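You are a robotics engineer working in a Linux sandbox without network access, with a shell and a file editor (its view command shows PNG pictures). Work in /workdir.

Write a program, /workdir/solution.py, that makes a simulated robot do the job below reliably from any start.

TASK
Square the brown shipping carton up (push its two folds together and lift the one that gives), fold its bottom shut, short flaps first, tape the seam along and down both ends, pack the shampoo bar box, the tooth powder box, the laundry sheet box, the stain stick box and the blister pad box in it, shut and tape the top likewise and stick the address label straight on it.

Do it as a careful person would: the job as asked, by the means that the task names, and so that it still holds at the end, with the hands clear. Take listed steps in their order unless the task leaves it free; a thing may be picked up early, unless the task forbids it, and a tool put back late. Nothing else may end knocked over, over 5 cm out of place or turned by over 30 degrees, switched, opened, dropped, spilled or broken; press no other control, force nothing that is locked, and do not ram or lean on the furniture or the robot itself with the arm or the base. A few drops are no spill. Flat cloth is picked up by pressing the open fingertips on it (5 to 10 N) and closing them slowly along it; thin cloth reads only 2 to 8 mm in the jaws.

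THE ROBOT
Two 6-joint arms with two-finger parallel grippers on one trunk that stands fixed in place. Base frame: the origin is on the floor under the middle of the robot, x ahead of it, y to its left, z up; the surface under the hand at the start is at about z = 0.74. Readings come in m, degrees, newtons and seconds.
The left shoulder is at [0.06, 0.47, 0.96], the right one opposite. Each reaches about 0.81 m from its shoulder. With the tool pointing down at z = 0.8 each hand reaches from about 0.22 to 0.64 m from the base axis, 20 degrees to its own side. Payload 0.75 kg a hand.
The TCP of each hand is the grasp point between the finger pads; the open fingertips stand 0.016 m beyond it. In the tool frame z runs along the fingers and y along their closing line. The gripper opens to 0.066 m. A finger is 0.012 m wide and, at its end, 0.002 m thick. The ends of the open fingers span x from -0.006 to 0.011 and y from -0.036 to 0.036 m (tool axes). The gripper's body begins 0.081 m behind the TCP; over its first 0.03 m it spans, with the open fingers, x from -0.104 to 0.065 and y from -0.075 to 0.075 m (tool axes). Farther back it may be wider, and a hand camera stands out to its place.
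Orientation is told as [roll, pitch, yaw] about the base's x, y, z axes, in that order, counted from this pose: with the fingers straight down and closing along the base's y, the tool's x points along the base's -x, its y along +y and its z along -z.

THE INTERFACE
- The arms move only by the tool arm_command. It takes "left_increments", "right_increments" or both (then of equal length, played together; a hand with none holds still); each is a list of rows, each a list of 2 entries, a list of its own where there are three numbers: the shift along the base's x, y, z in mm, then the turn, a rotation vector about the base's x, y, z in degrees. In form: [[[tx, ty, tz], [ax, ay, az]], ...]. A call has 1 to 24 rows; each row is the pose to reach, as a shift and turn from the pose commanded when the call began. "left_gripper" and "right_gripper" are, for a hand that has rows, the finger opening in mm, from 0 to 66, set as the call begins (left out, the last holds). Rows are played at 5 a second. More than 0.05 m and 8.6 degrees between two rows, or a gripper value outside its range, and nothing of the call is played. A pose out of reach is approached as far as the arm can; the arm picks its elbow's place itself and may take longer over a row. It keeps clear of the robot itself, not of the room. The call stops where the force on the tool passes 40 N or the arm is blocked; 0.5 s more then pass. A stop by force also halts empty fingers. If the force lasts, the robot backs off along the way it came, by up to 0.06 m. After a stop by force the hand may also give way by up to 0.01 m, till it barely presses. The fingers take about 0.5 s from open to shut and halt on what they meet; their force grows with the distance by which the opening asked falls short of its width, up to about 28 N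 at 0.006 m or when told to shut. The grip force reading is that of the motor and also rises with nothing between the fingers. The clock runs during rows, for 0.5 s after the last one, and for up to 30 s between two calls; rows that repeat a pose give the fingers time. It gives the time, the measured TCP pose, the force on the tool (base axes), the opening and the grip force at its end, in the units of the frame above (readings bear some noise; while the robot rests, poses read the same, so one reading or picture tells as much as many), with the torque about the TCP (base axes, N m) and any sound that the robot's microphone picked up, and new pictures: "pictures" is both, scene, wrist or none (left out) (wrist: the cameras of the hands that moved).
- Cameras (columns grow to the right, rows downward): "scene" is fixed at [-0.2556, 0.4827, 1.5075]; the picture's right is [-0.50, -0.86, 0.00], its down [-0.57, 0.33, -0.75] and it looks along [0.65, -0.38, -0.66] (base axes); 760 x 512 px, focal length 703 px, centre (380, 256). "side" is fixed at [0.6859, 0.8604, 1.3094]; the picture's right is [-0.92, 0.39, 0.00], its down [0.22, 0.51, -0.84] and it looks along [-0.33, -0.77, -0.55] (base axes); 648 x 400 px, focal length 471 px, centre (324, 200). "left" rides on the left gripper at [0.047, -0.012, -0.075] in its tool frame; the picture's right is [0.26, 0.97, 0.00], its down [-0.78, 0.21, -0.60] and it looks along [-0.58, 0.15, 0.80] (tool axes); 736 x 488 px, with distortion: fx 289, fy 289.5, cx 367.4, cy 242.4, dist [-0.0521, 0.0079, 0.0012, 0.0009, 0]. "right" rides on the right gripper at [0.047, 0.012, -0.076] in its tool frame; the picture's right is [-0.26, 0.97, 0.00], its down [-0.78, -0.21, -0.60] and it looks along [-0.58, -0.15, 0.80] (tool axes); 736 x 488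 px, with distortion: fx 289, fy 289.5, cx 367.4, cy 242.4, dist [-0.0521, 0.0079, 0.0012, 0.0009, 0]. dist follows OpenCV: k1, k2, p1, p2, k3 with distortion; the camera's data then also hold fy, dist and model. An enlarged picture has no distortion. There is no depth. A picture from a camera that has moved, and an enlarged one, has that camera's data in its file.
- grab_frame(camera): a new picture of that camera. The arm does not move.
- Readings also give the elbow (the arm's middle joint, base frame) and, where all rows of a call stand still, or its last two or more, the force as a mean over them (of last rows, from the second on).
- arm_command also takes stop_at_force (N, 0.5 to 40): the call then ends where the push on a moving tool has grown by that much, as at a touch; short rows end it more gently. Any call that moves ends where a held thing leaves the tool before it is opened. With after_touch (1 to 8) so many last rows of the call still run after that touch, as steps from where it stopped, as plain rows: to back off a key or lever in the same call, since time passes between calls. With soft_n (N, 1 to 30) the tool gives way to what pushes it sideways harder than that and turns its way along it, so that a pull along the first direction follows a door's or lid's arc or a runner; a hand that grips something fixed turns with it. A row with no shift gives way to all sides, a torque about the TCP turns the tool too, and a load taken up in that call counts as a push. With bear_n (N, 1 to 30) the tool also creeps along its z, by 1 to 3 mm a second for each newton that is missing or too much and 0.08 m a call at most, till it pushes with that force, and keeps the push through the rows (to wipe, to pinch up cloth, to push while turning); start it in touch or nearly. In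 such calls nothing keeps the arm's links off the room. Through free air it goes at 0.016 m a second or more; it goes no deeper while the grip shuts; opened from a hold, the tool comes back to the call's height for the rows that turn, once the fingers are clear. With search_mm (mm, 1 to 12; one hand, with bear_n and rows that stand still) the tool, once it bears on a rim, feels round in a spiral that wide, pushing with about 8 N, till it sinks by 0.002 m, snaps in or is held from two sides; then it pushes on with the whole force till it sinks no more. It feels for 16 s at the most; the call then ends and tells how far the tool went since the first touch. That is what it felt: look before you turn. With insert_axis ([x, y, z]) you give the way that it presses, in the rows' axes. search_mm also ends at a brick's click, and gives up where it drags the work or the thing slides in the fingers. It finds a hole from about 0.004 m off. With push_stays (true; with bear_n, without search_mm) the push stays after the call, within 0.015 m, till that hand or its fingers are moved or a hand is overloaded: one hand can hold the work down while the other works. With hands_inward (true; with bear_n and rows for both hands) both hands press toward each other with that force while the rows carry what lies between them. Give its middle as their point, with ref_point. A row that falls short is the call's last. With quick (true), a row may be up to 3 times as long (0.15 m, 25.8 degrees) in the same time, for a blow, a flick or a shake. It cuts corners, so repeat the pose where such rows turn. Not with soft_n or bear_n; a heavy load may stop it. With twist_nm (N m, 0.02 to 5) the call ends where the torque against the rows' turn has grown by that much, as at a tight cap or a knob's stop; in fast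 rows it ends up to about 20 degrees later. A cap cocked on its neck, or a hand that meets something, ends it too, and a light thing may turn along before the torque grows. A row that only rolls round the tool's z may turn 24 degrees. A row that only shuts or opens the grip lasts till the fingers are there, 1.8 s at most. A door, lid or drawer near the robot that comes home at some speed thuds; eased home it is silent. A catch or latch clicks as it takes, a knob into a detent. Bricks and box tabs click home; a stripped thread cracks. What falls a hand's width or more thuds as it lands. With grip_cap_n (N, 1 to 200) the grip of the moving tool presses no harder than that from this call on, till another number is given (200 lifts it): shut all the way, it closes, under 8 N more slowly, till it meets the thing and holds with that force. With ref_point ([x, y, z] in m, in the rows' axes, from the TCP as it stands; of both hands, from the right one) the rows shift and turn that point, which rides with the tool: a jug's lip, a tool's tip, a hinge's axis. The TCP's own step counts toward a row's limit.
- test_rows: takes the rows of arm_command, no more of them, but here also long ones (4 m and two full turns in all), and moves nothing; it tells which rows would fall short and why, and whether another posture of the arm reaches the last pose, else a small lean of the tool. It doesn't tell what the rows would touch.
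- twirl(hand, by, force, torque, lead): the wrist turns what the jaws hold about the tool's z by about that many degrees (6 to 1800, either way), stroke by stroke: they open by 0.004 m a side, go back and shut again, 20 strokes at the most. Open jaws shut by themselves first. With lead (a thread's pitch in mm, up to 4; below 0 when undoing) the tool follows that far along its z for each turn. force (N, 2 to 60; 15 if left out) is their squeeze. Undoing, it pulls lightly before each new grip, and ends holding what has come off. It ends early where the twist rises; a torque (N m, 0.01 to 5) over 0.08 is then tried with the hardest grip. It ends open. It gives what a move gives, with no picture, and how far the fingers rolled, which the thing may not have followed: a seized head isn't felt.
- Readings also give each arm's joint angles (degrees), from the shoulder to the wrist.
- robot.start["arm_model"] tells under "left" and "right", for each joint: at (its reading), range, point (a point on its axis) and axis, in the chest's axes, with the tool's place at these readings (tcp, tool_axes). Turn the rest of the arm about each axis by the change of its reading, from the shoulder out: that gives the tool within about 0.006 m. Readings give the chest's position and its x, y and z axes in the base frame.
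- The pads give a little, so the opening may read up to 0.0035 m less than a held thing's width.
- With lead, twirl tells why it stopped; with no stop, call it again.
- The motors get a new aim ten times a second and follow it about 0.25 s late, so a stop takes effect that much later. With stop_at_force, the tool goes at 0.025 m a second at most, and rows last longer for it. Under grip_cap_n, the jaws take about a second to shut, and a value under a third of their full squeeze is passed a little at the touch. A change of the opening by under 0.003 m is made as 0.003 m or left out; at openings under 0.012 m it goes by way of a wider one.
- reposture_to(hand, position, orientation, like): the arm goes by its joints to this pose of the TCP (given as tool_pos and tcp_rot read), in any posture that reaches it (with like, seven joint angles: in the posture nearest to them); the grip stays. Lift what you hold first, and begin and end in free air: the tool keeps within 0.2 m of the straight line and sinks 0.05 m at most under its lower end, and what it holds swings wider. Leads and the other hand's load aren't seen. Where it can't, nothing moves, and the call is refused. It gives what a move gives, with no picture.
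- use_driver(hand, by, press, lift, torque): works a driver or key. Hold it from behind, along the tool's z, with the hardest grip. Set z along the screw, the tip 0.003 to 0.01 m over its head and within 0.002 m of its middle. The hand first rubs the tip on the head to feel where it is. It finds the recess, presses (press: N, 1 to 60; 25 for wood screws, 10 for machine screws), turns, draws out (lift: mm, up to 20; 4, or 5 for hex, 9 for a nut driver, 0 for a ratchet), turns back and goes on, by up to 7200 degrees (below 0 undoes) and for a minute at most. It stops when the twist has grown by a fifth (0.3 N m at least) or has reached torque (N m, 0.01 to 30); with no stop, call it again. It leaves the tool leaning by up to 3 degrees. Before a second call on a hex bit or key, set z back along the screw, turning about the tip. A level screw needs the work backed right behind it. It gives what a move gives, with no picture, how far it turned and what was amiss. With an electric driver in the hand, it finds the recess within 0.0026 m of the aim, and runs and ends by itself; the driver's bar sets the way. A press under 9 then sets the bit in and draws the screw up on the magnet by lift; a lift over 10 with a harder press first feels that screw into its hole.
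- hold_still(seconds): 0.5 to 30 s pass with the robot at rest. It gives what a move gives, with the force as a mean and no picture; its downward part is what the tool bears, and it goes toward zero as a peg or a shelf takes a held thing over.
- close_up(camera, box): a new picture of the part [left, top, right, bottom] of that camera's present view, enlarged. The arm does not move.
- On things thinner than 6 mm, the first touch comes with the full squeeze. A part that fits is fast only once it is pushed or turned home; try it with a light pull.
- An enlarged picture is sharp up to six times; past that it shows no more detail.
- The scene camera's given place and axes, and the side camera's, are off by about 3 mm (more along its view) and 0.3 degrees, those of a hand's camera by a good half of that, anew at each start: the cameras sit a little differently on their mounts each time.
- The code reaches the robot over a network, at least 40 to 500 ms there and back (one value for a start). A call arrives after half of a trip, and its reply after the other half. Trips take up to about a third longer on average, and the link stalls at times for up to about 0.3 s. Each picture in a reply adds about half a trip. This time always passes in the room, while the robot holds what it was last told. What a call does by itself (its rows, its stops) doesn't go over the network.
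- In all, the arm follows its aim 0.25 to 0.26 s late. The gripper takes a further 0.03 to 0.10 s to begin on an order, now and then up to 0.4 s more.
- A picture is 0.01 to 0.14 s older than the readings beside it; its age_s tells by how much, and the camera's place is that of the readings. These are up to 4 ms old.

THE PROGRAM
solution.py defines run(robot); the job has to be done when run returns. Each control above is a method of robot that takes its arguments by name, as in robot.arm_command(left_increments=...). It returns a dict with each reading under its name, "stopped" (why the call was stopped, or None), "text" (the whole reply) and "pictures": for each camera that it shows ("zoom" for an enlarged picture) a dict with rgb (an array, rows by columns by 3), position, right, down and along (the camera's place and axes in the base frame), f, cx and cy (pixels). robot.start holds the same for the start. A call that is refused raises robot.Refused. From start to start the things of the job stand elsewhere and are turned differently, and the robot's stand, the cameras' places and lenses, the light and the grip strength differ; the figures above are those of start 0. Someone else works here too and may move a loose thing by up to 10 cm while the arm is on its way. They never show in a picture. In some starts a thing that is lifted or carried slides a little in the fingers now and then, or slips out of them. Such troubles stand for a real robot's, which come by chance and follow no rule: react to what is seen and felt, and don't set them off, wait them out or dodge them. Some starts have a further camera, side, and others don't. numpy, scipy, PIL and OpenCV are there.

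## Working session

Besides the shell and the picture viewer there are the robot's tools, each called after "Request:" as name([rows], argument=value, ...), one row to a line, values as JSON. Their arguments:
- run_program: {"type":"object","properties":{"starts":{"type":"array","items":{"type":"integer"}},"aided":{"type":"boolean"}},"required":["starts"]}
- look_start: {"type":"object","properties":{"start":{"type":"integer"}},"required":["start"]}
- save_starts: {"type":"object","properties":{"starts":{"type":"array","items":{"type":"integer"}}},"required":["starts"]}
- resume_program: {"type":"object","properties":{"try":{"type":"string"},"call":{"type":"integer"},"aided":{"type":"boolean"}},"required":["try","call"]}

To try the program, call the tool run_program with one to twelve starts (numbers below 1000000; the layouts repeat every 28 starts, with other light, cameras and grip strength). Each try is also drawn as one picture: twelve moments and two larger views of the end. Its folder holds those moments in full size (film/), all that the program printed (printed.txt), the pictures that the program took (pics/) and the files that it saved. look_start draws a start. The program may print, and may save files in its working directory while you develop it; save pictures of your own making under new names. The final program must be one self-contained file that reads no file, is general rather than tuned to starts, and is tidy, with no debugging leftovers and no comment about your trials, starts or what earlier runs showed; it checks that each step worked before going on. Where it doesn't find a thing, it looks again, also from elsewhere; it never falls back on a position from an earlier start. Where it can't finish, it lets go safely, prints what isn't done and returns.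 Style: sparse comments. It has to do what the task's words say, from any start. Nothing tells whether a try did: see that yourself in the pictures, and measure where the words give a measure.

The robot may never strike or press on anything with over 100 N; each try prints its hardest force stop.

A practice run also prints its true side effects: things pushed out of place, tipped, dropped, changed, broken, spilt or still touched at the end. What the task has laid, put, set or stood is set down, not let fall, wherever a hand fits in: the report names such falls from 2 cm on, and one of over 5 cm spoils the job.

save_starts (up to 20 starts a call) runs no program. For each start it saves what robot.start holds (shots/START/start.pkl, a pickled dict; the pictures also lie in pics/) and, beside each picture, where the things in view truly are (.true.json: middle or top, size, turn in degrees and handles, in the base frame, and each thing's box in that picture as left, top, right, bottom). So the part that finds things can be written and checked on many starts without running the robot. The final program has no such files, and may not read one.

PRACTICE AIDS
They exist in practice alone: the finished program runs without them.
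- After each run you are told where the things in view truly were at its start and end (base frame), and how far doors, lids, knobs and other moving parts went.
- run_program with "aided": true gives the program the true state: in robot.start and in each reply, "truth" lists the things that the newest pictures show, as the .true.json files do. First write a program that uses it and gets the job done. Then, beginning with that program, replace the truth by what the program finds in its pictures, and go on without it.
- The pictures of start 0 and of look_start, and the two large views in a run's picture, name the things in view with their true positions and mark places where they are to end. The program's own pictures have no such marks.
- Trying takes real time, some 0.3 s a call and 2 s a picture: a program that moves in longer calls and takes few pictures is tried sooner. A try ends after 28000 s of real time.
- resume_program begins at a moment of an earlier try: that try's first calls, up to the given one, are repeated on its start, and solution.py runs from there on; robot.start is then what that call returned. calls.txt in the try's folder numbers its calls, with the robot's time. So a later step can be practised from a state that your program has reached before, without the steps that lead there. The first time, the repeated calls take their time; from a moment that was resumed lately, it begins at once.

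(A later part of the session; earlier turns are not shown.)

```bash
cd /workdir && ls && wc -l src/*.py exp/*.py && cat exp/e5.py && cat exp/dev.py
```

```text
__pycache__
build.sh
exp
old
pics
runs
shots
solution.py
src
start0
tools
view
   89 src/a_base.py
  120 src/b_arm.py
   39 src/c_cam.py
   90 src/d_robot.py
   42 src/e_fit.py
    2 src/f_carton.py
   50 src/g_calib.py
   13 src/h_job.py
   61 exp/dev.py
   17 exp/e1.py
   22 exp/e2.py
   48 exp/e3.py
   40 exp/e4.py
   60 exp/e5.py
  693 total
def tip_at(p,R,y=0,x=0.0025): return Pose(p-R@vec(x,y,0.016),R)
def opening(d,F,psi,dip,u):
    L,Rt=d.left,d.right; e,a=F.R[:,0],F.R[:,1]
    z=toward(heading(a)-psi,dip)
    R=max((aim(z,s*Z) for s in(1,-1)),key=lambda R:-R[:,0]@a); y=-0.036*np.sign(R[2,1])
    fwd=toward(heading(a)-psi)
    W=lambda s,h: tip_at(F@vec(u,-0.137,h)+s*fwd,R,y)
    RR=aim(toward(heading(-e),70),a)
    if RR[:,0]@e<0: RR=RR@rot(Z,180)
    def fold(th,push=0,below=0.004):
        t=np.radians(th); return tip_at(F@vec(0.12+0.17*np.cos(t)-push,-0.01,0.17*np.sin(t)-below),RR,0,-0.006)
    d.swing(W(-0.02,0.12),fold(2,-0.02).moved(0.12*Z))
    d.move(W(-0.02,0.012),fold(2,-0.012).moved(0.01*Z),speed=0.1)
    d.settle(L,Rt)
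    d.move(W(-0.02,-0.006),fold(2,-0.012).moved(-0.008*Z),speed=0.02,tag='touch')
    dl=(L.pose@vec(0.0025,y,0.016))[2]-TABLE; dr=(Rt.pose@vec(0.011,0,0.016))[2]-TABLE; log('dz',dl,dr)
    d.move(W(-0.02,dl+0.010),fold(2,-0.012).moved((dr+0.01)*Z),speed=0.03)
    d.move(W(-0.012,dl+0.0075),fold(2,-0.008).moved((dr+0.004)*Z),speed=0.03); d.settle(L,Rt)
    d.move(W(0.010,dl+0.0075),speed=0.02,tag='meet'); d.snap('left')
    d.move(W(0.028,dl+0.003),speed=0.015,tag='scan'); d.snap('left')
    d.move(W(0.028,dl-0.004),speed=0.015,tag='pin'); d.snap('scene',F.p,0.2)
    F1=d.true_flat(); F0=d.F0; F=Pose(F.p+F1.p-F0.p,F1.R@F0.R.T@F.R)
    up=dr*Z
    d.move(right=fold(2,0.004).moved(up+0.002*Z),speed=0.02,tag='at fold')
    for th in (8,16):
        d.move(right=fold(th,0.005).moved(up),speed=0.03,tag='lift'); d.snap('scene',F.p,0.2)
    d.move(right=fold(16,-0.04).moved(up),speed=0.05,tag='off'); d.snap('scene',F.p,0.2)
    d.snap('left'); d.robot.hold_still(seconds=2); d.snap('side',F.p,0.2)
ROLLER=vec(0.1415,-0.0505,0)
def gun_at(p,s,lean):
    t=toward(s); R=np.column_stack([-Z,-t,np.cross(Z,t)]); R=rot(np.cross(Z,t),lean)@R
    return Pose(p-R@ROLLER,R)
def taping(d,F):
    L,Rt=d.left,d.right
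    t=d.truth['red tape gun']; G=Pose([*t['centre'][:2],0.769],rot(Z,t['yaw'])); al=np.radians(48)
    g=Pose([-0.075,-0.019,-0.003],aim(vec(np.cos(al),0,-np.sin(al)),Y))
    P=G@g; hold=tip_at(F@vec(0.0,0,0.012),aim(toward(-50,80),toward(40)))
    d.swing(hold.moved(0.1*Z),Pose([0.4,-0.3,1.0],TOOL0))
    d.reposture(Rt,P.moved(0.13*Z))
    d.move(hold.moved(0.01*Z),P.moved(0.05*Z)); d.settle(Rt); d.snap('right')
    d.move(hold.moved(-0.008*Z),P,speed=0.05); d.settle(Rt)
    d.move(grip={'right':0},rest=3)
    Rt.load=(0.35,g.inv()@vec(0.02,0,0))
    d.move(right=P.moved(0.12*Z),speed=0.08,tag='lift'); d.snap('right'); d.snap('scene',G.p+0.08*Z,0.2)
    T=lambda x,h,lean: gun_at(vec(x,-0.06,0.753+0.012+h),180,lean)@g
    d.move(right=P.moved(0.2*Z))
    d.reposture(Rt,T(0.54,0.1,35)); d.move(right=T(0.54,0.04,35)); d.settle(Rt); c=vec(0.48,-0.06,0.8)
    d.snap('right'); d.snap('scene',c,0.2); d.snap('side',c,0.2)
    d.move(right=T(0.54,-0.012,35),speed=0.03,tag='press'); d.snap('side',c,0.15)
    d.move(right=T(0.48,-0.012,35),speed=0.04,tag='roll'); d.snap('side',c,0.15)
    d.move(right=T(0.42,-0.012,30),speed=0.04,tag='roll'); d.snap('side',c,0.15); d.snap('right')
    d.move(right=T(0.40,0.03,30),speed=0.04,tag='raise'); d.snap('side',c,0.15)
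    d.move(right=T(0.38,0.08,30),speed=0.04,tag='raise'); d.snap('side',c,0.15); d.snap('scene',c,0.2)
def run(robot):
    d=Dev(robot); n=layout(robot); log(time.strftime('%H:%M:%S'),n)
    try:
        d.F0=d.true_flat(); F=d.cal()
        if n==23: taping(d,F)
        else: opening(d,F,*{11:(30,35,0.035),12:(45,33,0.035),9:(40,38,0.07)}[n])
    finally: d.done()
import json, pickle, time
T0 = time.time()
LOG = open('log.txt', 'w')
def log(*a):
    print(*a, file=LOG, flush=True)
np.set_printoptions(precision=4, suppress=True, linewidth=200)
def r1(v, k=1): return np.round(np.array(v) * k, 1).tolist()
LAYOUTS = {0: [-0.26, 0.48, 1.51], 1: [0.11, 1.27, 2.07], 2: [-0.04, 0.58, 1.73], 3: [0.04, 1.01, 1.65], 4: [0.13, 0.43, 1.66], 5: [0.12, 1.05, 1.7], 6: [0.34, 0.76, 1.49], 7: [-0.44, -0.71, 1.77], 8: [0.35, -0.58, 1.67], 9: [0.5, 0.89, 1.54], 10: [0.86, 1.16, 1.67], 11: [0.75, 0.91, 1.9], 12: [0.16, 0.5, 1.71], 13: [0.32, 0.78, 1.42], 14: [0.24, 0.76, 1.47], 15: [0.21, 0.94, 1.38], 16: [-0.01, 1.51, 1.87], 17: [0.19, 0.57, 1.73], 18: [0.08, -0.73, 1.54], 19: [0.33, -0.48, 1.72], 20: [0.14, 0.85, 1.39], 21: [-0.03, 1.41, 1.94], 22: [0.17, -0.74, 1.52], 23: [-0.56, -0.65, 1.73], 24: [-0.14, -0.66, 1.67], 25: [0.82, -0.57, 1.59], 26: [0.02, 0.6, 1.63], 27: [0.31, 1.0, 1.43]}
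def layout(robot):
    p = robot.start['pictures']['scene']['position']
    return min(LAYOUTS, key=lambda k: norm(p - LAYOUTS[k]))
class Spy:
    def __init__(s, robot): s.r = robot; s.start = robot.start; s.Refused = robot.Refused; s.n = 0; s.truth = {}; s.last = robot.start; s.rec = []; s.note(robot.start)
    def note(s, r):
        for t in r.get('truth') or []: s.truth[t['name'].replace('brown shipping carton', 'C').strip()] = t
        if 'left_tool_pos' in r: s.last = r
    def __getattr__(s, name):
        def f(**k):
            r = getattr(s.r, name)(**k); s.n += 1; s.note(r)
            s.rec.append((name, k, {a: b for a, b in r.items() if a not in ('pictures', 'text')}))
            return r
        return f
class Dev(Job):
    def __init__(s, robot):
        s.mock = getattr(robot, 'mock', False)
        super().__init__(Spy(robot)); s.truth = s.robot.truth
    def show(s, tag='', hands=HANDS):
        r = s.robot.last
        out = '[%d] %s t=%.1f rt=%.0f %s' % (s.robot.n, tag, r['t'], time.time() - T0, r.get('stopped') or '')
        for h in hands:
            a = s.arms[h]; p = a.pose
            out += ' | %s %s d=%s r=%s F=%s w=%.1f q=%s' % (h[0], np.round(p.p * 1000).astype(int).tolist(), r1(-a.lag, 1000), r1(rotvec(p.R @ a.goal.R.T)), np.round(r[h + '_ft_force']).astype(int).tolist(), a.width * 1000, np.round(a.q).astype(int).tolist())
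        extra = [l for l in r['text'].split('\n') if l and not l.startswith(('left_', 'right_', 'chest', 't:', 'stop', 'truth')) and 'joints allow' not in l]
        if extra: out += ' || ' + ' | '.join(extra)[:200]
        log(out.replace(', ', ' '))
    def move(s, left=None, right=None, tag='', **k):
        ok = super().move(left, right, **k)
        s.show(tag, [h for h, p in zip(HANDS, (left, right)) if p is not None or h in (k.get('grip') or {})])
        return ok
    def reposture(s, arm, *a, **k):
        super().reposture(arm, *a, **k); s.show('reposture', [arm.name])
    def snap(s, cam='scene', at=None, half=0.25):
        if at is None or cam not in s.fixed: r = s.robot.grab_frame(camera=cam)
        else:
            v = s.fixed[cam]; u, w = v.project(at); hh = v.f[0] * half / norm(v.pose.p - at); hw = hh * v.size[0] / v.size[1]
            r = s.robot.close_up(camera=cam, box=[int(max(0, u - hw)), int(max(0, w - hh)), int(min(v.size[0], u + hw)), int(min(v.size[1], w + hh))])
        T = s.truth
        log('[%d] truth' % s.robot.n, ' '.join('%s=%s' % (''.join(w[0] for w in k.split()[1:]), t['now']) for k, t in sorted(T.items()) if abs(t.get('now', 0)) > 0.25), *['%s %s %s %s' % (k[-3:], t.get('centre'), t['yaw'], t.get('tilt')) for k, t in T.items() if k in ('C', 'red tape gun')])
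    def true_flat(s):
        th = s.truth
        if 'C' in th: t = th['C']; return Pose([*t['centre'][:2], 0.74], rot(Z, t['yaw']))
        t = th['C left wall']; R = rot(Z, heading(t['axis']) + 90); return Pose(vec(*t['centre'][:2], 0.74) + 0.035 * R[:, 0], R)
    def cal(s):
        F0 = s.true_flat()
        if s.mock:
            globals()['calibrate'] = lambda v, f: (f, 1, 0)
        F, ok, doubt = s.calibrate(F0)
        log('cal', r1(F.p - F0.p, 1000), r1(heading(F.R[:, 0]) - heading(F0.R[:, 0])), round(ok, 2), [r1(a.offset) for a in s.arms.values()])
        return F
    def done(s):
        pickle.dump(s.robot.rec, open('rec.pkl', 'wb'))
```

```bash
cd /workdir && cat src/a_base.py src/b_arm.py src/c_cam.py src/d_robot.py
```

```text
import numpy as np
import cv2
from scipy.optimize import least_squares, minimize
from scipy.spatial.transform import Rotation

X, Y, Z = np.eye(3)
TOOL0 = np.diag([-1.0, 1.0, -1.0])
HANDS = ("left", "right")


def vec(*a):
    return np.array(a, float)


def unit(v):
    v = np.asarray(v, float)
    return v / (np.linalg.norm(v) + 1e-12)


def norm(v):
    return float(np.linalg.norm(v))


def rot(axis, degrees):
    return from_rotvec(unit(axis) * degrees)


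def rotvec(R):
    return Rotation.from_matrix(R).as_rotvec(degrees=True)


def from_rotvec(v):
    return cv2.Rodrigues(np.radians(np.array(v, float)))[0]


def wrap(a, period=360.0):
    return (a + period / 2) % period - period / 2


def heading(v):
    return float(np.degrees(np.arctan2(v[1], v[0])))


def toward(azimuth, dip=0.0):
    a, d = np.radians([azimuth, dip])
    return vec(np.cos(a) * np.cos(d), np.sin(a) * np.cos(d), -np.sin(d))


class Pose:
    def __init__(self, p, R=None):
        self.p = np.array(p, float)
        self.R = np.eye(3) if R is None else np.array(R, float)

    def __matmul__(self, o):
        if isinstance(o, Pose):
            return Pose(self.p + self.R @ o.p, self.R @ o.R)
        return np.asarray(o, float) @ self.R.T + self.p

    def inv(self):
        return Pose(-self.R.T @ self.p, self.R.T)

    def moved(self, d):
        return Pose(self.p + d, self.R)

    def turned(self, axis, degrees, about=None):
        R = rot(axis, degrees)
        c = self.p if about is None else np.asarray(about, float)
        return Pose(c + R @ (self.p - c), R @ self.R)

    def blend(self, o, s):
        return Pose(self.p + s * (o.p - self.p), from_rotvec(s * rotvec(o.R @ self.R.T)) @ self.R)

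    def gap(self, o):
        return norm(o.p - self.p), norm(rotvec(o.R @ self.R.T))


def aim(fingers, closing):
    """Tool axes with z along `fingers` and y as near to `closing` as can be."""
    z = unit(fingers)
    y = unit(np.asarray(closing, float) - z * np.dot(closing, z))
    return np.column_stack([np.cross(y, z), y, z])


def from_rpy(rpy):
    return Rotation.from_euler("xyz", rpy, degrees=True).as_matrix() @ TOOL0


def to_rpy(R):
    return Rotation.from_matrix(R @ TOOL0).as_euler("xyz", degrees=True)
class Chain:
    """One arm's kinematics, taken from the robot's own description."""

    def __init__(self, model, chest):
        keep = [0, 1, 3, 4, 5, 6]
        self.at = np.array(model["at"])[keep]
        self.range = np.array(model["range"])[keep]
        self.point = np.array(model["point"])[keep] + chest
        self.axis = np.array([unit(a) for a in np.array(model["axis"])[keep]])
        self.tool = Pose(np.array(model["tcp"]) + chest, Rotation.from_matrix(np.array(model["tool_axes"]).T).as_matrix())
        self.shoulder, elbow, wrist = self.point[1], self.point[2], self.point[4]
        self.upper, self.fore, self.hand = norm(elbow - self.shoulder), norm(wrist - elbow), norm(self.tool.p - wrist)
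        self.side = self.axis[0][2]
        self.crank = np.degrees(np.arccos((elbow - self.shoulder)[2] / self.upper))
        self.crank *= np.sign(np.dot(elbow - self.shoulder, toward(self.side * self.at[0])))
        self.crank -= self.at[1]

    def solve(self, pose, near=None):
        """Joint angles for a tool pose and their margin to the limits (degrees; below 0: out of reach)."""
        w = pose.p - self.hand * pose.R[:, 2] - self.shoulder
        azimuth, d = heading(w), norm(w)
        c = (d * d - self.upper ** 2 - self.fore ** 2) / (2 * self.upper * self.fore)
        bend = np.degrees(np.arccos(np.clip(c, -1, 1)))
        lean = np.degrees(np.arctan2(np.hypot(w[0], w[1]), w[2]))
        lean -= np.degrees(np.arctan2(self.fore * np.sin(np.radians(bend)), self.upper + self.fore * np.cos(np.radians(bend))))
        local = (rot(Z, azimuth) @ rot(Y, lean + bend)).T @ pose.R
        b = np.degrees(np.arccos(np.clip(local[2, 2], -1, 1)))
        a = heading(local[:, 2])
        best = None
        for roll, pitch in ((a, b), (wrap(a + 180), -b)):
            spin = heading(((rot(Z, roll) @ rot(Y, pitch)).T @ local)[:, 0])
            q = vec(self.side * azimuth, lean - self.crank, bend + self.crank, self.side * roll, pitch, self.side * spin)
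            if near is not None:
                q[[3, 5]] = near[[3, 5]] + wrap(q[[3, 5]] - near[[3, 5]])
            cost = abs(q[3]) if near is None else np.abs(q - near)[3:].sum()
            if best is None or cost < best[0]:
                best = cost, q
        q = best[1]
        margin = min((q - self.range[:, 0]).min(), (self.range[:, 1] - q).min(), (self.upper + self.fore - d) * 1000)
        return q, margin

    def links(self, q):
        """A point and the axis of each joint, and the tool pose."""
        p, R, points, axes = vec(0, 0, 0), np.eye(3), [], []
        for k in range(6):
            points.append(p + R @ self.point[k])
            axes.append(R @ self.axis[k])
            R = R @ rot(self.axis[k], q[k] - self.at[k])
            p = points[k] - R @ self.point[k]
        return np.array(points), np.array(axes), Pose(p, R) @ self.tool

    def forward(self, q):
        return self.links(q)[2]

    def jacobian(self, q):
        points, axes, tool = self.links(q)
        return np.vstack([np.cross(axes, tool.p - points).T, axes.T])

    def gravity(self, q, load=None):
        """Joint torques of the arm's own weight and of a load (kg, place in the tool frame)."""
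        points, axes, tool = self.links(q)
        masses = [(1, 0.8, (points[1] + points[2]) / 2), (2, 0.9, (points[2] + points[4]) / 2), (5, 0.8, tool @ vec(0, 0, -0.1))]
        if load:
            masses.append((5, load[0], tool @ load[1]))
        return sum(9.8 * m * (np.cross(p - points, -Z) * axes).sum(1) * (np.arange(6) <= last) for last, m, p in masses)


class Arm:
    """Turns true tool poses into commands that make up for sag, joint friction and encoder offsets."""

    FRICTION = vec(0.15, 0.22, 0.33, 0.22, 0.18, 0.14)
    LOADED_FRICTION = vec(0, 0.08, 0.02, 0, 0, 0)
    SAG = vec(0, 0.15, 0.14, 0.62, 0.35, 1.0)
    FLEX = vec(0, 0.03, 0.1, 0.5, 0.1, 0)

    def __init__(self, name, start):
        self.name = name
        self.chain = Chain(start["arm_model"][name], np.array(start["chest position"], float))
        self.offset, self.bias, self.way = np.zeros((3, 6))
        self.lens = Pose(vec(0, 0, 0))
        self.load = None
        self.read(start)
        self.let_be()
        self.sent = self.chain.forward(self.q - self.SAG * self.chain.gravity(self.q))

    def read(self, reply):
        self.told = Pose(reply[self.name + "_tool_pos"], from_rpy(reply[self.name + "_tcp_rot"]))
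        self.q = self.chain.solve(self.told, np.delete(reply[self.name + "_joint angles"], 2))[0]
        self.width = reply[self.name + "_gripper_width"]

    def true_joints(self, q):
        return q + self.offset + self.FLEX * self.chain.gravity(q, self.load)

    @property
    def pose(self):
        return self.chain.forward(self.true_joints(self.q))

    def let_be(self):
        """Take the place where the tool stands as its goal."""
        self.goal, self.aim = self.pose, self.q.copy()

    def command(self, pose):
        q = self.chain.solve(pose, self.aim + self.offset)[0] - self.offset
        weight = self.chain.gravity(q, self.load)
        q -= self.FLEX * weight
        step = q - self.aim
        self.way = np.clip(self.way + step / 0.04, -1, 1)
        self.bias *= np.exp(-np.abs(step).max() / 40)
        self.goal, self.aim = pose, q
        band = self.FRICTION + self.LOADED_FRICTION * np.abs(weight)
        return self.chain.forward(q - self.SAG * weight + band * self.way - self.bias)

    def learn(self):
        """Put what the free arm is off by down to the model."""
        self.bias = np.clip(self.bias + self.q - self.aim, -2, 2)
        self.aim = self.q.copy()

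    @property
    def lag(self):
        return self.goal.p - self.pose.p
class View:
    """A picture with its camera."""

    def __init__(self, picture):
        self.rgb = np.asarray(picture["rgb"])
        self.pose = Pose(picture["position"], np.column_stack([picture[k] for k in ("right", "down", "along")]))
        self.pose.R = Rotation.from_matrix(self.pose.R).as_matrix()
        self.f = vec(picture["f"], picture.get("fy", picture["f"]))
        self.c = vec(picture["cx"], picture["cy"])
        self.dist = np.array(picture.get("dist", np.zeros(5)), float)
        self.size = vec(self.rgb.shape[1], self.rgb.shape[0])
        self.arm = None

    def project(self, points, pose=None):
        pose = pose or self.pose
        p = (np.asarray(points, float) - pose.p) @ pose.R
        depth = np.maximum(p[..., 2], 1e-3)
        x, y = np.clip(p[..., 0] / depth, -2.2, 2.2), np.clip(p[..., 1] / depth, -2.2, 2.2)
        k1, k2, p1, p2, k3 = self.dist
        r = x * x + y * y
        g = 1 + r * (k1 + r * (k2 + r * k3))
        u = x * g + 2 * p1 * x * y + p2 * (r + 2 * x * x)
        v = y * g + 2 * p2 * x * y + p1 * (r + 2 * y * y)
        return np.stack([u, v], -1) * self.f + self.c

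    def rays(self, pixels):
        K = np.array([[self.f[0], 0, self.c[0]], [0, self.f[1], self.c[1]], [0, 0, 1]])
        n = cv2.undistortPoints(np.array(pixels, float).reshape(-1, 1, 2), K, self.dist)[:, 0]
        return np.column_stack([n, np.ones(len(n))]) @ self.pose.R.T

    def on_level(self, pixels, z):
        d = self.rays(pixels)
        return self.pose.p + d * ((z - self.pose.p[2]) / d[:, 2])[:, None]

    def sample(self, image, pixels, outside=0):
        px = np.asarray(pixels, np.float32)
        flat = px.reshape(-1, px.shape[-2], 2)
        got = cv2.remap(image, flat[..., 0], flat[..., 1], cv2.INTER_LINEAR, borderMode=cv2.BORDER_CONSTANT, borderValue=outside)
        return got.reshape(px.shape[:-1] + image.shape[2:])
class Trouble(Exception):
    """A step did not work."""


class Machine:
    """Both arms and the cameras."""

    def __init__(self, robot):
        self.robot = robot
        self.left, self.right = (Arm(name, robot.start) for name in HANDS)
        self.arms = {"left": self.left, "right": self.right}
        self.fixed = {name: View(p) for name, p in robot.start["pictures"].items() if name in ("scene", "side")}
        self.stopped = None

    def take(self, reply):
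        for arm in self.arms.values():
            arm.read(reply)
        self.stopped = reply.get("stopped")
        return reply

    def move(self, left=None, right=None, speed=0.15, turn=32.0, grip=None, rest=0, ease=True, **options):
        """Take the hands along their poses, leg by leg in step (speed in m/s, turn in degrees/s; grip: mm by hand)."""
        grip = dict(grip or {})
        paths = {name: [] for name in grip}
        paths.update({name: [p] if isinstance(p, Pose) else list(p) for name, p in zip(HANDS, (left, right)) if p is not None})
        legs = max(1, *map(len, paths.values()))
        for name, path in paths.items():
            path.insert(0, self.arms[name].goal)
            path += [path[-1]] * (legs + 1 - len(path))
        gaps = np.array([[path[k].gap(path[k + 1]) for k in range(legs)] for path in paths.values()])
        marks = np.r_[0, np.cumsum((gaps / (0.2 * vec(speed, turn))).max((0, 2)) + 1e-6)]
        tail = min(0.25 * marks[-1], 0.3) if ease and marks[-1] > 0.5 else 0
        times = np.linspace(0, marks[-1] - tail, int(np.ceil(marks[-1] - tail - 1e-3)) + 1)[1:].tolist()
        times += [marks[-1]] * (rest + (tail > 0 or not times))
        places = np.interp(times, marks, np.arange(legs + 1))
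        for first in range(0, len(places), 24):
            call = dict(options)
            for name, path in paths.items():
                arm, rows = self.arms[name], []
                for s in places[first:first + 24]:
                    k = min(int(s), legs - 1)
                    pose = arm.command(path[k].blend(path[k + 1], s - k))
                    rows.append([(1000 * (pose.p - arm.sent.p)).tolist(), rotvec(pose.R @ arm.sent.R.T).tolist()])
                arm.sent = pose
                call[name + "_increments"] = rows
                if name in grip:
                    call[name + "_gripper"] = float(grip.pop(name))
            self.take(self.robot.arm_command(**call))
            if self.stopped:
                for name in paths:
                    arm = self.arms[name]
                    arm.let_be()
                    arm.sent = arm.told
                return False
        return True

    def settle(self, *arms, within=0.0008, tries=2):
        """Bring free hands exactly to their goals."""
        for _ in range(tries):
            off = [arm for arm in arms if norm(arm.lag) > within]
            if not off:
                break
            for arm in off:
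                arm.learn()
            self.move(**{arm.name: arm.goal for arm in off})

    def swing(self, left=None, right=None, **options):
        """Go through free air by the joints. A goal is a pose or joint angles."""
        paths = {}
        for name, goal in zip(HANDS, (left, right)):
            if goal is not None:
                arm = self.arms[name]
                here = arm.chain.solve(arm.goal, arm.aim + arm.offset)[0]
                there = arm.chain.solve(goal)[0] if isinstance(goal, Pose) else goal
                paths[name] = [arm.chain.forward(here + s * (there - here)) for s in np.linspace(0, 1, 25)[1:]]
        return self.move(**paths, **{"speed": 0.2, **options})

    def reposture(self, arm, pose, joints=None):
        q = (arm.chain.solve(pose)[0] if joints is None else joints) - arm.offset
        q -= (arm.SAG + arm.FLEX) * arm.chain.gravity(q, arm.load)
        sent = arm.chain.forward(q)
        self.take(self.robot.reposture_to(hand=arm.name, position=sent.p.tolist(), orientation=to_rpy(sent.R).tolist(), like=np.insert(q, 2, 0).tolist()))
        arm.sent = sent
        arm.let_be()

    def hand_view(self, arm):
        view = View(self.robot.grab_frame(camera=arm.name)["pictures"][arm.name])
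        view.arm, view.q, view.mount = arm, arm.q.copy(), arm.told.inv() @ view.pose
        view.pose = arm.pose @ view.mount @ arm.lens
        return view
```

```bash
cd /workdir && cat src/e_fit.py src/f_carton.py src/g_calib.py src/h_job.py; cat tools/mock.py; cat tools/lib.py; cat tools/pics.py; cat tools/lg.sh; cat build.sh
```

```text
def refine(residuals, x, spread, scale, rounds=3):
    """Robust Gauss-Newton fit of x, held near 0 by its spread."""
    x = np.array(x, float)
    for _ in range(rounds):
        r = residuals(x)
        J = np.column_stack([(residuals(x + 0.01 * d) - r) / 0.01 for d in np.eye(len(x))])
        step = np.zeros(len(x))
        for _ in range(5):
            w = 1 / (1 + ((r + J @ step) / scale) ** 2) / scale ** 2
            H = J.T @ (J * w[:, None]) + np.diag(spread ** -2.0)
            step = -np.linalg.solve(H, J.T @ (w * r) + x / spread ** 2)
        x += step
    return x, np.sqrt(np.diag(np.linalg.inv(H)))


def tones(view):
    """Per pixel: log of red over blue, of red over green, and of the brightness."""
    if not hasattr(view, "tones"):
        f = np.log(cv2.GaussianBlur(view.rgb.astype(np.float32), (0, 0), 0.6) + 6)
        view.tones = np.dstack([f[..., 0] - f[..., 2], f[..., 0] - f[..., 1], f.mean(2)])
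    return view.tones


def find_edges(view, camera, points, along, outward, reach, face):
    """Look across each model edge for where the colour `face` ends. Gives which were found, the pixels and normals."""
    px = view.project(points, camera)
    t = view.project(points + 1e-3 * along, camera) - px
    t /= np.linalg.norm(t, axis=1)[:, None] + 1e-9
    n = np.column_stack([t[:, 1], -t[:, 0]])
    n *= np.sign(((view.project(points + 1e-3 * outward, camera) - px) * n).sum(1))[:, None]
    s = np.arange(-reach - 3, reach + 3.1, 0.5)
    line = px[:, None] + s[None, :, None] * n[:, None]
    profile = np.mean([view.sample(tones(view), line + k * t[:, None]) for k in (-1, 0, 1)], 0)
    f = np.dstack([profile[..., 0], np.exp(profile[..., 2] - face[2])])
    inside = (np.abs(profile[:, :-6] - face) < (0.15, 0.07, 0.5)).all(2)
    step = np.linalg.norm(f[:, 6:] - f[:, :-6], axis=2) * inside * np.exp(-0.5 * (s[3:-3] / reach) ** 2)
    k, rows = step.argmax(1), np.arange(len(px))
    fine = np.linalg.norm(f[:, 4:-2] - f[:, 2:-4], axis=2)
    w = np.maximum(fine - 0.3 * fine[rows, k][:, None], 0) * (np.abs(np.arange(step.shape[1]) - k[:, None]) <= 3)
    found = px + ((w * s[3:-3]).sum(1) / (w.sum(1) + 1e-9))[:, None] * n
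    good = (step[rows, k] > 0.2) & (view.sample(tones(view), (found + 7 * n)[None])[0, :, 2] > face[2] - 0.9)
    return np.nonzero(good)[0], found[good], n[good]
TABLE = 0.74
LONG, SHORT, CARD = 0.24, 0.17, 0.0035
def flat_outline(slots):
    """Points on the rim of the flat carton's upper face, with the rim's direction and its outward side."""
    left, slot, right, gap = -LONG / 2, SHORT - LONG / 2, SHORT + LONG / 2, 0.0025
    at = lambda u, w: vec(u, w, 0.0068 + 0.0059 * min((u - left) / SHORT, 1))
    sides = [(at(left, -0.045), at(left, 0.045), -X, 5), (at(right, -0.045), at(right, 0.045), X, 5)]
    for s in (1, -1):
        near, short, long = s * 0.055, s * 0.1338, s * 0.1366
        sides += [(at(left + gap, short), at(slot - gap, short), s * Y, 8), (at(slot + gap, long), at(right - gap, long), s * Y, 14),
                  (at(left + gap, near), at(left + gap, short), -X, 5), (at(right - gap, near), at(right - gap, long), X, 5)]
        if slots:
            sides += [(at(slot - gap, near), at(slot - gap, short), X, 4), (at(slot + gap, near), at(slot + gap, long), -X, 4)]
    rows = [(p, unit(b - a), out) for a, b, out, n in sides for p in np.linspace(a, b, n + 2)[1:-1]]
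    return [np.array(column) for column in zip(*rows)]


def calibrate(views, flat):
    """Fit the joints' zero errors, the hand cameras' mounts and the flat carton's pose to pictures of the carton."""
    arms = sorted({v.arm for v in views if v.arm}, key=lambda arm: arm.name)
    spread = np.r_[8, 8, 1.5, [1.2, 0.7, 0.5, 3.5, 1.2, 3.5, 1.2, 1.2, 1.2, 0.2, 0.2, 0.2] * len(arms), [2, 2, 3, 0.2, 0.2, 0.2] * sum(not v.arm for v in views)]
    shift = lambda y: Pose(y[:3] / 1000, from_rotvec(y[3:6]))
    carton = lambda x: flat @ Pose(vec(x[0], x[1], 0) / 1000, rot(Z, x[2]))
    bent = [v.q + v.arm.FLEX * v.arm.chain.gravity(v.q) if v.arm else None for v in views]

    def cameras(x):
        rest = iter(x[3 + 12 * len(arms):].reshape(-1, 6))
        for v, q in zip(views, bent):
            if v.arm:
                y = x[3 + 12 * arms.index(v.arm):]
                yield v.arm.chain.forward(q + y[:6]) @ v.mount @ shift(y[6:12])
            else:
                yield v.pose @ shift(next(rest))

    x = np.zeros(len(spread))
    for reach in (45, 30, 18, 10, 5, 3):
        points, along, outward = flat_outline(reach <= 5)
        place, seen = carton(x), []
        for v, camera in zip(views, cameras(x)):
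            inner = v.sample(tones(v), v.project(place @ (0.6 * points + 0.4 * points.mean(0)), camera)[None])[0]
            face = np.median(inner[inner[:, 2] > np.percentile(inner[:, 2], 85) - 0.5], 0)
            seen.append(find_edges(v, camera, place @ points, along @ place.R.T, outward @ place.R.T, reach, face))

        def residuals(x):
            rim = carton(x) @ points
            return np.concatenate([((v.project(rim[k], camera) - px) * n).sum(1) for v, camera, (k, px, n) in zip(views, cameras(x), seen)])

        x, doubt = refine(residuals, x, spread, max(reach / 4, 0.8), 2)
    for k, arm in enumerate(arms):
        arm.offset, arm.lens = x[3 + 12 * k:][:6], shift(x[3 + 12 * k + 6:])
        arm.let_be()
    return carton(x), np.mean(np.abs(residuals(x)) < 1.5), doubt
class Job(Machine):
    def calibrate(self, flat):
        """Look at the flat carton from several postures to learn where the hands truly are."""
        views, middle = list(self.fixed.values()), flat @ vec(SHORT / 2, 0, 0)
        for x, y, z, roll in ((0.33, 0.14, 0.96, -30), (0.27, 0.32, 0.94, -100), (0.47, 0.28, 0.94, -95), (0.52, 0.38, 0.94, 105)):
            poses = []
            for side in (1, -1):
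                p = vec(x, side * y, z)
                d = unit(middle - p)
                poses.append(Pose(p, rot(d, side * roll) @ aim(d, np.cross(Z, d)) @ rot(Y, 17)))
            self.swing(*poses, rest=1)
            views += [self.hand_view(arm) for arm in self.arms.values()]
        return calibrate(views, flat)
"""Kinematic dry run of solution.py: python3 tools/mock.py START"""
import sys,pickle,json,glob,os,numpy as np
src=open('/workdir/solution.py').read()
os.makedirs('/tmp/mock',exist_ok=True); os.chdir('/tmp/mock')
G={'__name__':'sol'}; exec(compile(src,'solution.py','exec'),G)
Pose,Chain,from_rpy,to_rpy,from_rotvec,HANDS=[G[k] for k in 'Pose Chain from_rpy to_rpy from_rotvec HANDS'.split()]
class Mock:
    mock=True
    class Refused(Exception): pass
    def __init__(s,n):
        s.start=pickle.load(open(f'/workdir/shots/{n}/start.pkl','rb'))
        th={}
        for f in glob.glob(f'/workdir/shots/{n}/pics/*.true.json'):
            for t in json.load(open(f))['things']: th[t['name']]=t
        if os.path.exists('/workdir/tools/guns.json'):
            g=json.load(open('/workdir/tools/guns.json')).get(str(n))
            if g: th['red tape gun']=g
        s.start['truth']=list(th.values())
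        s.ch={h:Chain(s.start['arm_model'][h],np.array([0,0,.96])) for h in HANDS}
        s.q={h:s.ch[h].at.copy() for h in HANDS}; s.p={h:G['Arm'](h,s.start).sent for h in HANDS}
        s.w={h:0.066 for h in HANDS}; s.t=0; s.n=0
    def reply(s,pics=False):
        r=dict(s.start); r['t']=s.t; r['text']=''
        for h in HANDS:
            r[h+'_tool_pos']=s.p[h].p.tolist(); r[h+'_tcp_rot']=to_rpy(s.p[h].R).tolist(); r[h+'_joint angles']=np.insert(s.q[h],2,0).tolist(); r[h+'_gripper_width']=s.w[h]
        r['pictures']=dict(s.start['pictures'],zoom=s.start['pictures']['scene'])
        return r
    def check(s,h,p,q,m,k):
        msg=[]
        if m<1: msg.append('limit %.0f q=%s'%(m,np.round(q)))
        if np.abs(q-s.q[h]).max()>25: msg.append('jump %s->%s'%(np.round(s.q[h]),np.round(q)))
        body=p@np.array([[x,y,z] for x,z in((-0.03,-0.081),(0.03,-0.081),(0.03,-0.13),(-0.03,-0.13)) for y in(-0.075,0.075)]+[[-0.104,y,z] for y in(-0.03,0.03) for z in(-0.081,-0.13)]+[[0.065,0,-0.081],[0.04,0,-0.2],[-0.04,0,-0.2],[0,0.04,-0.2],[0,-0.04,-0.2]])
        if body[:,2].min()<0.745: msg.append('table %.3f'%body[:,2].min())
        if ((body[:,0]<0.185)&(body[:,2]<0.845)).any(): msg.append('platform')
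        if msg and (s.n,h) not in s.said: s.said.add((s.n,h)); print('call',s.n,'row',k,h,msg)
    said=set()
    def arm_command(s,**a):
        s.n+=1
        for h in HANDS:
            rows=a.get(h+'_increments')
            if rows is None: continue
            assert 1<=len(rows)<=24
            c=s.p[h]
            for k,(d,r) in enumerate(rows):
                p=Pose(c.p+np.array(d)/1000,from_rotvec(r)@c.R)
                g=s.p[h].gap(p)
                assert a.get('quick') or (g[0]<0.0501 and g[1]<24.1),(s.n,g)
                q,m=s.ch[h].solve(p,s.q[h]); s.check(h,p,q,m,k); s.q[h]=q; s.p[h]=p
            if a.get(h+'_gripper') is not None: s.w[h]=a[h+'_gripper']/1000
            n=len(rows)
        s.t+=0.2*n+0.7
        return s.reply()
    def reposture_to(s,hand,position,orientation,like=None):
        s.n+=1; p=Pose(position,from_rpy(orientation))
        q,m=s.ch[hand].solve(p,None if like is None else np.delete(like,2)); s.q[hand]=q; s.check(hand,p,q,m,0); s.p[hand]=p; s.t+=3
        return s.reply()
    def grab_frame(s,**a): s.n+=1; return s.reply()
    def close_up(s,**a): s.n+=1; return s.reply()
    def hold_still(s,seconds): s.n+=1; s.t+=seconds; return s.reply()
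for n in sys.argv[1:]:
    m=Mock(int(n)); m.said=set(); G['run'](m); print('start',n,'calls',m.n,'t %.0f'%m.t)
import sys,pickle,json,glob,os,numpy as np
for f in sorted(glob.glob('/workdir/src/*.py')): exec(compile(open(f).read(),f,'exec'))
np.set_printoptions(precision=2,suppress=True,linewidth=220)
def load(path):
    path=path.replace('.png','').replace('.json','')
    p=json.load(open(path+'.json')); p['rgb']=cv2.imread(path+'.png')[...,::-1].copy()
    return View(p)
def draw(v,segs,pose=None,scale=1,img=None,col=(255,0,0)):
    if img is None: img=cv2.resize(v.rgb[...,::-1],None,fx=scale,fy=scale,interpolation=cv2.INTER_CUBIC)
    for a,b in segs:
        px=(v.project(np.linspace(a,b,12),pose)+0.5)*scale-0.5
        cv2.polylines(img,[np.round(px*16).astype(np.int32)],False,col,1,cv2.LINE_AA,4)
    return img
def tile(imgs,cols,path='/workdir/view/m.png'):
    h=max(i.shape[0] for i in imgs); w=max(i.shape[1] for i in imgs); rows=-(-len(imgs)//cols)
    out=np.zeros((rows*h,cols*w,3),np.uint8)
    for k,i in enumerate(imgs): out[k//cols*h:k//cols*h+i.shape[0],k%cols*w:k%cols*w+i.shape[1]]=i
    cv2.imwrite(path,out)
def truth(n):
    th={}
    for f in glob.glob(f'/workdir/shots/{n}/pics/*.true.json'):
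        for t in json.load(open(f))['things']: th[t['name'].replace('brown shipping carton','C').strip()]=t
    return th
def start(n): return pickle.load(open(f'/workdir/shots/{n}/start.pkl','rb'))
def flat_from(th):
    if 'C' in th: t=th['C']; return Pose([*t['centre'][:2],0.74],rot(Z,t['yaw']))
    t=th['C left wall']; R=rot(Z,heading(t['axis'])+90); return Pose(vec(*t['centre'][:2],0.74)+0.035*R[:,0],R)
def flat_of(n): return flat_from(truth(n))
import sys,glob,os; sys.path.insert(0,'/workdir/tools')
from mont import *
# usage: pics.py run cols scale [pattern ...]
run=sys.argv[1]
if run=='last': run=sorted(glob.glob('/workdir/runs/*'),key=lambda p:int(os.path.basename(p).split('_')[0]))[-1]
elif not os.path.isdir(run): run=glob.glob('/workdir/runs/%03d_*'%int(run))[0]
pats=sys.argv[4:] or ['*']
f=[]
for p in pats: f+=[x for x in sorted(glob.glob(f'{run}/pics/{p}.png')+glob.glob(f'{run}/{p}.png')+glob.glob(f'{run}/{p}.jpg')) if ('/000_' not in x or p.startswith('000')) and not x.endswith('film.png') and x not in f]
print(run,[os.path.basename(x) for x in f])
mont(f,'/workdir/view/m.png',int(sys.argv[2]),float(sys.argv[3]))
#!/bin/bash
# lg.sh nruns tail
cd /workdir; for r in $(ls -d runs/* | sort -V | tail -${1:-1}); do echo $r; tail -3 $r/printed.txt; cut -c1-300 $r/log.txt | sed -e "s/'[a-z]* [bt]': -*0.[01],* *//g" -e 's/ w=.*//' -e "s/'red tape.*//" -e 's/  */ /g' | tail -${2:-30} ; done
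#!/bin/bash
# usage: build.sh exp/file.py  (dev build)
cd /workdir; for f in src/*.py exp/dev.py "$@"; do cat $f; echo; echo; done > solution.py; python3 -m py_compile solution.py
```

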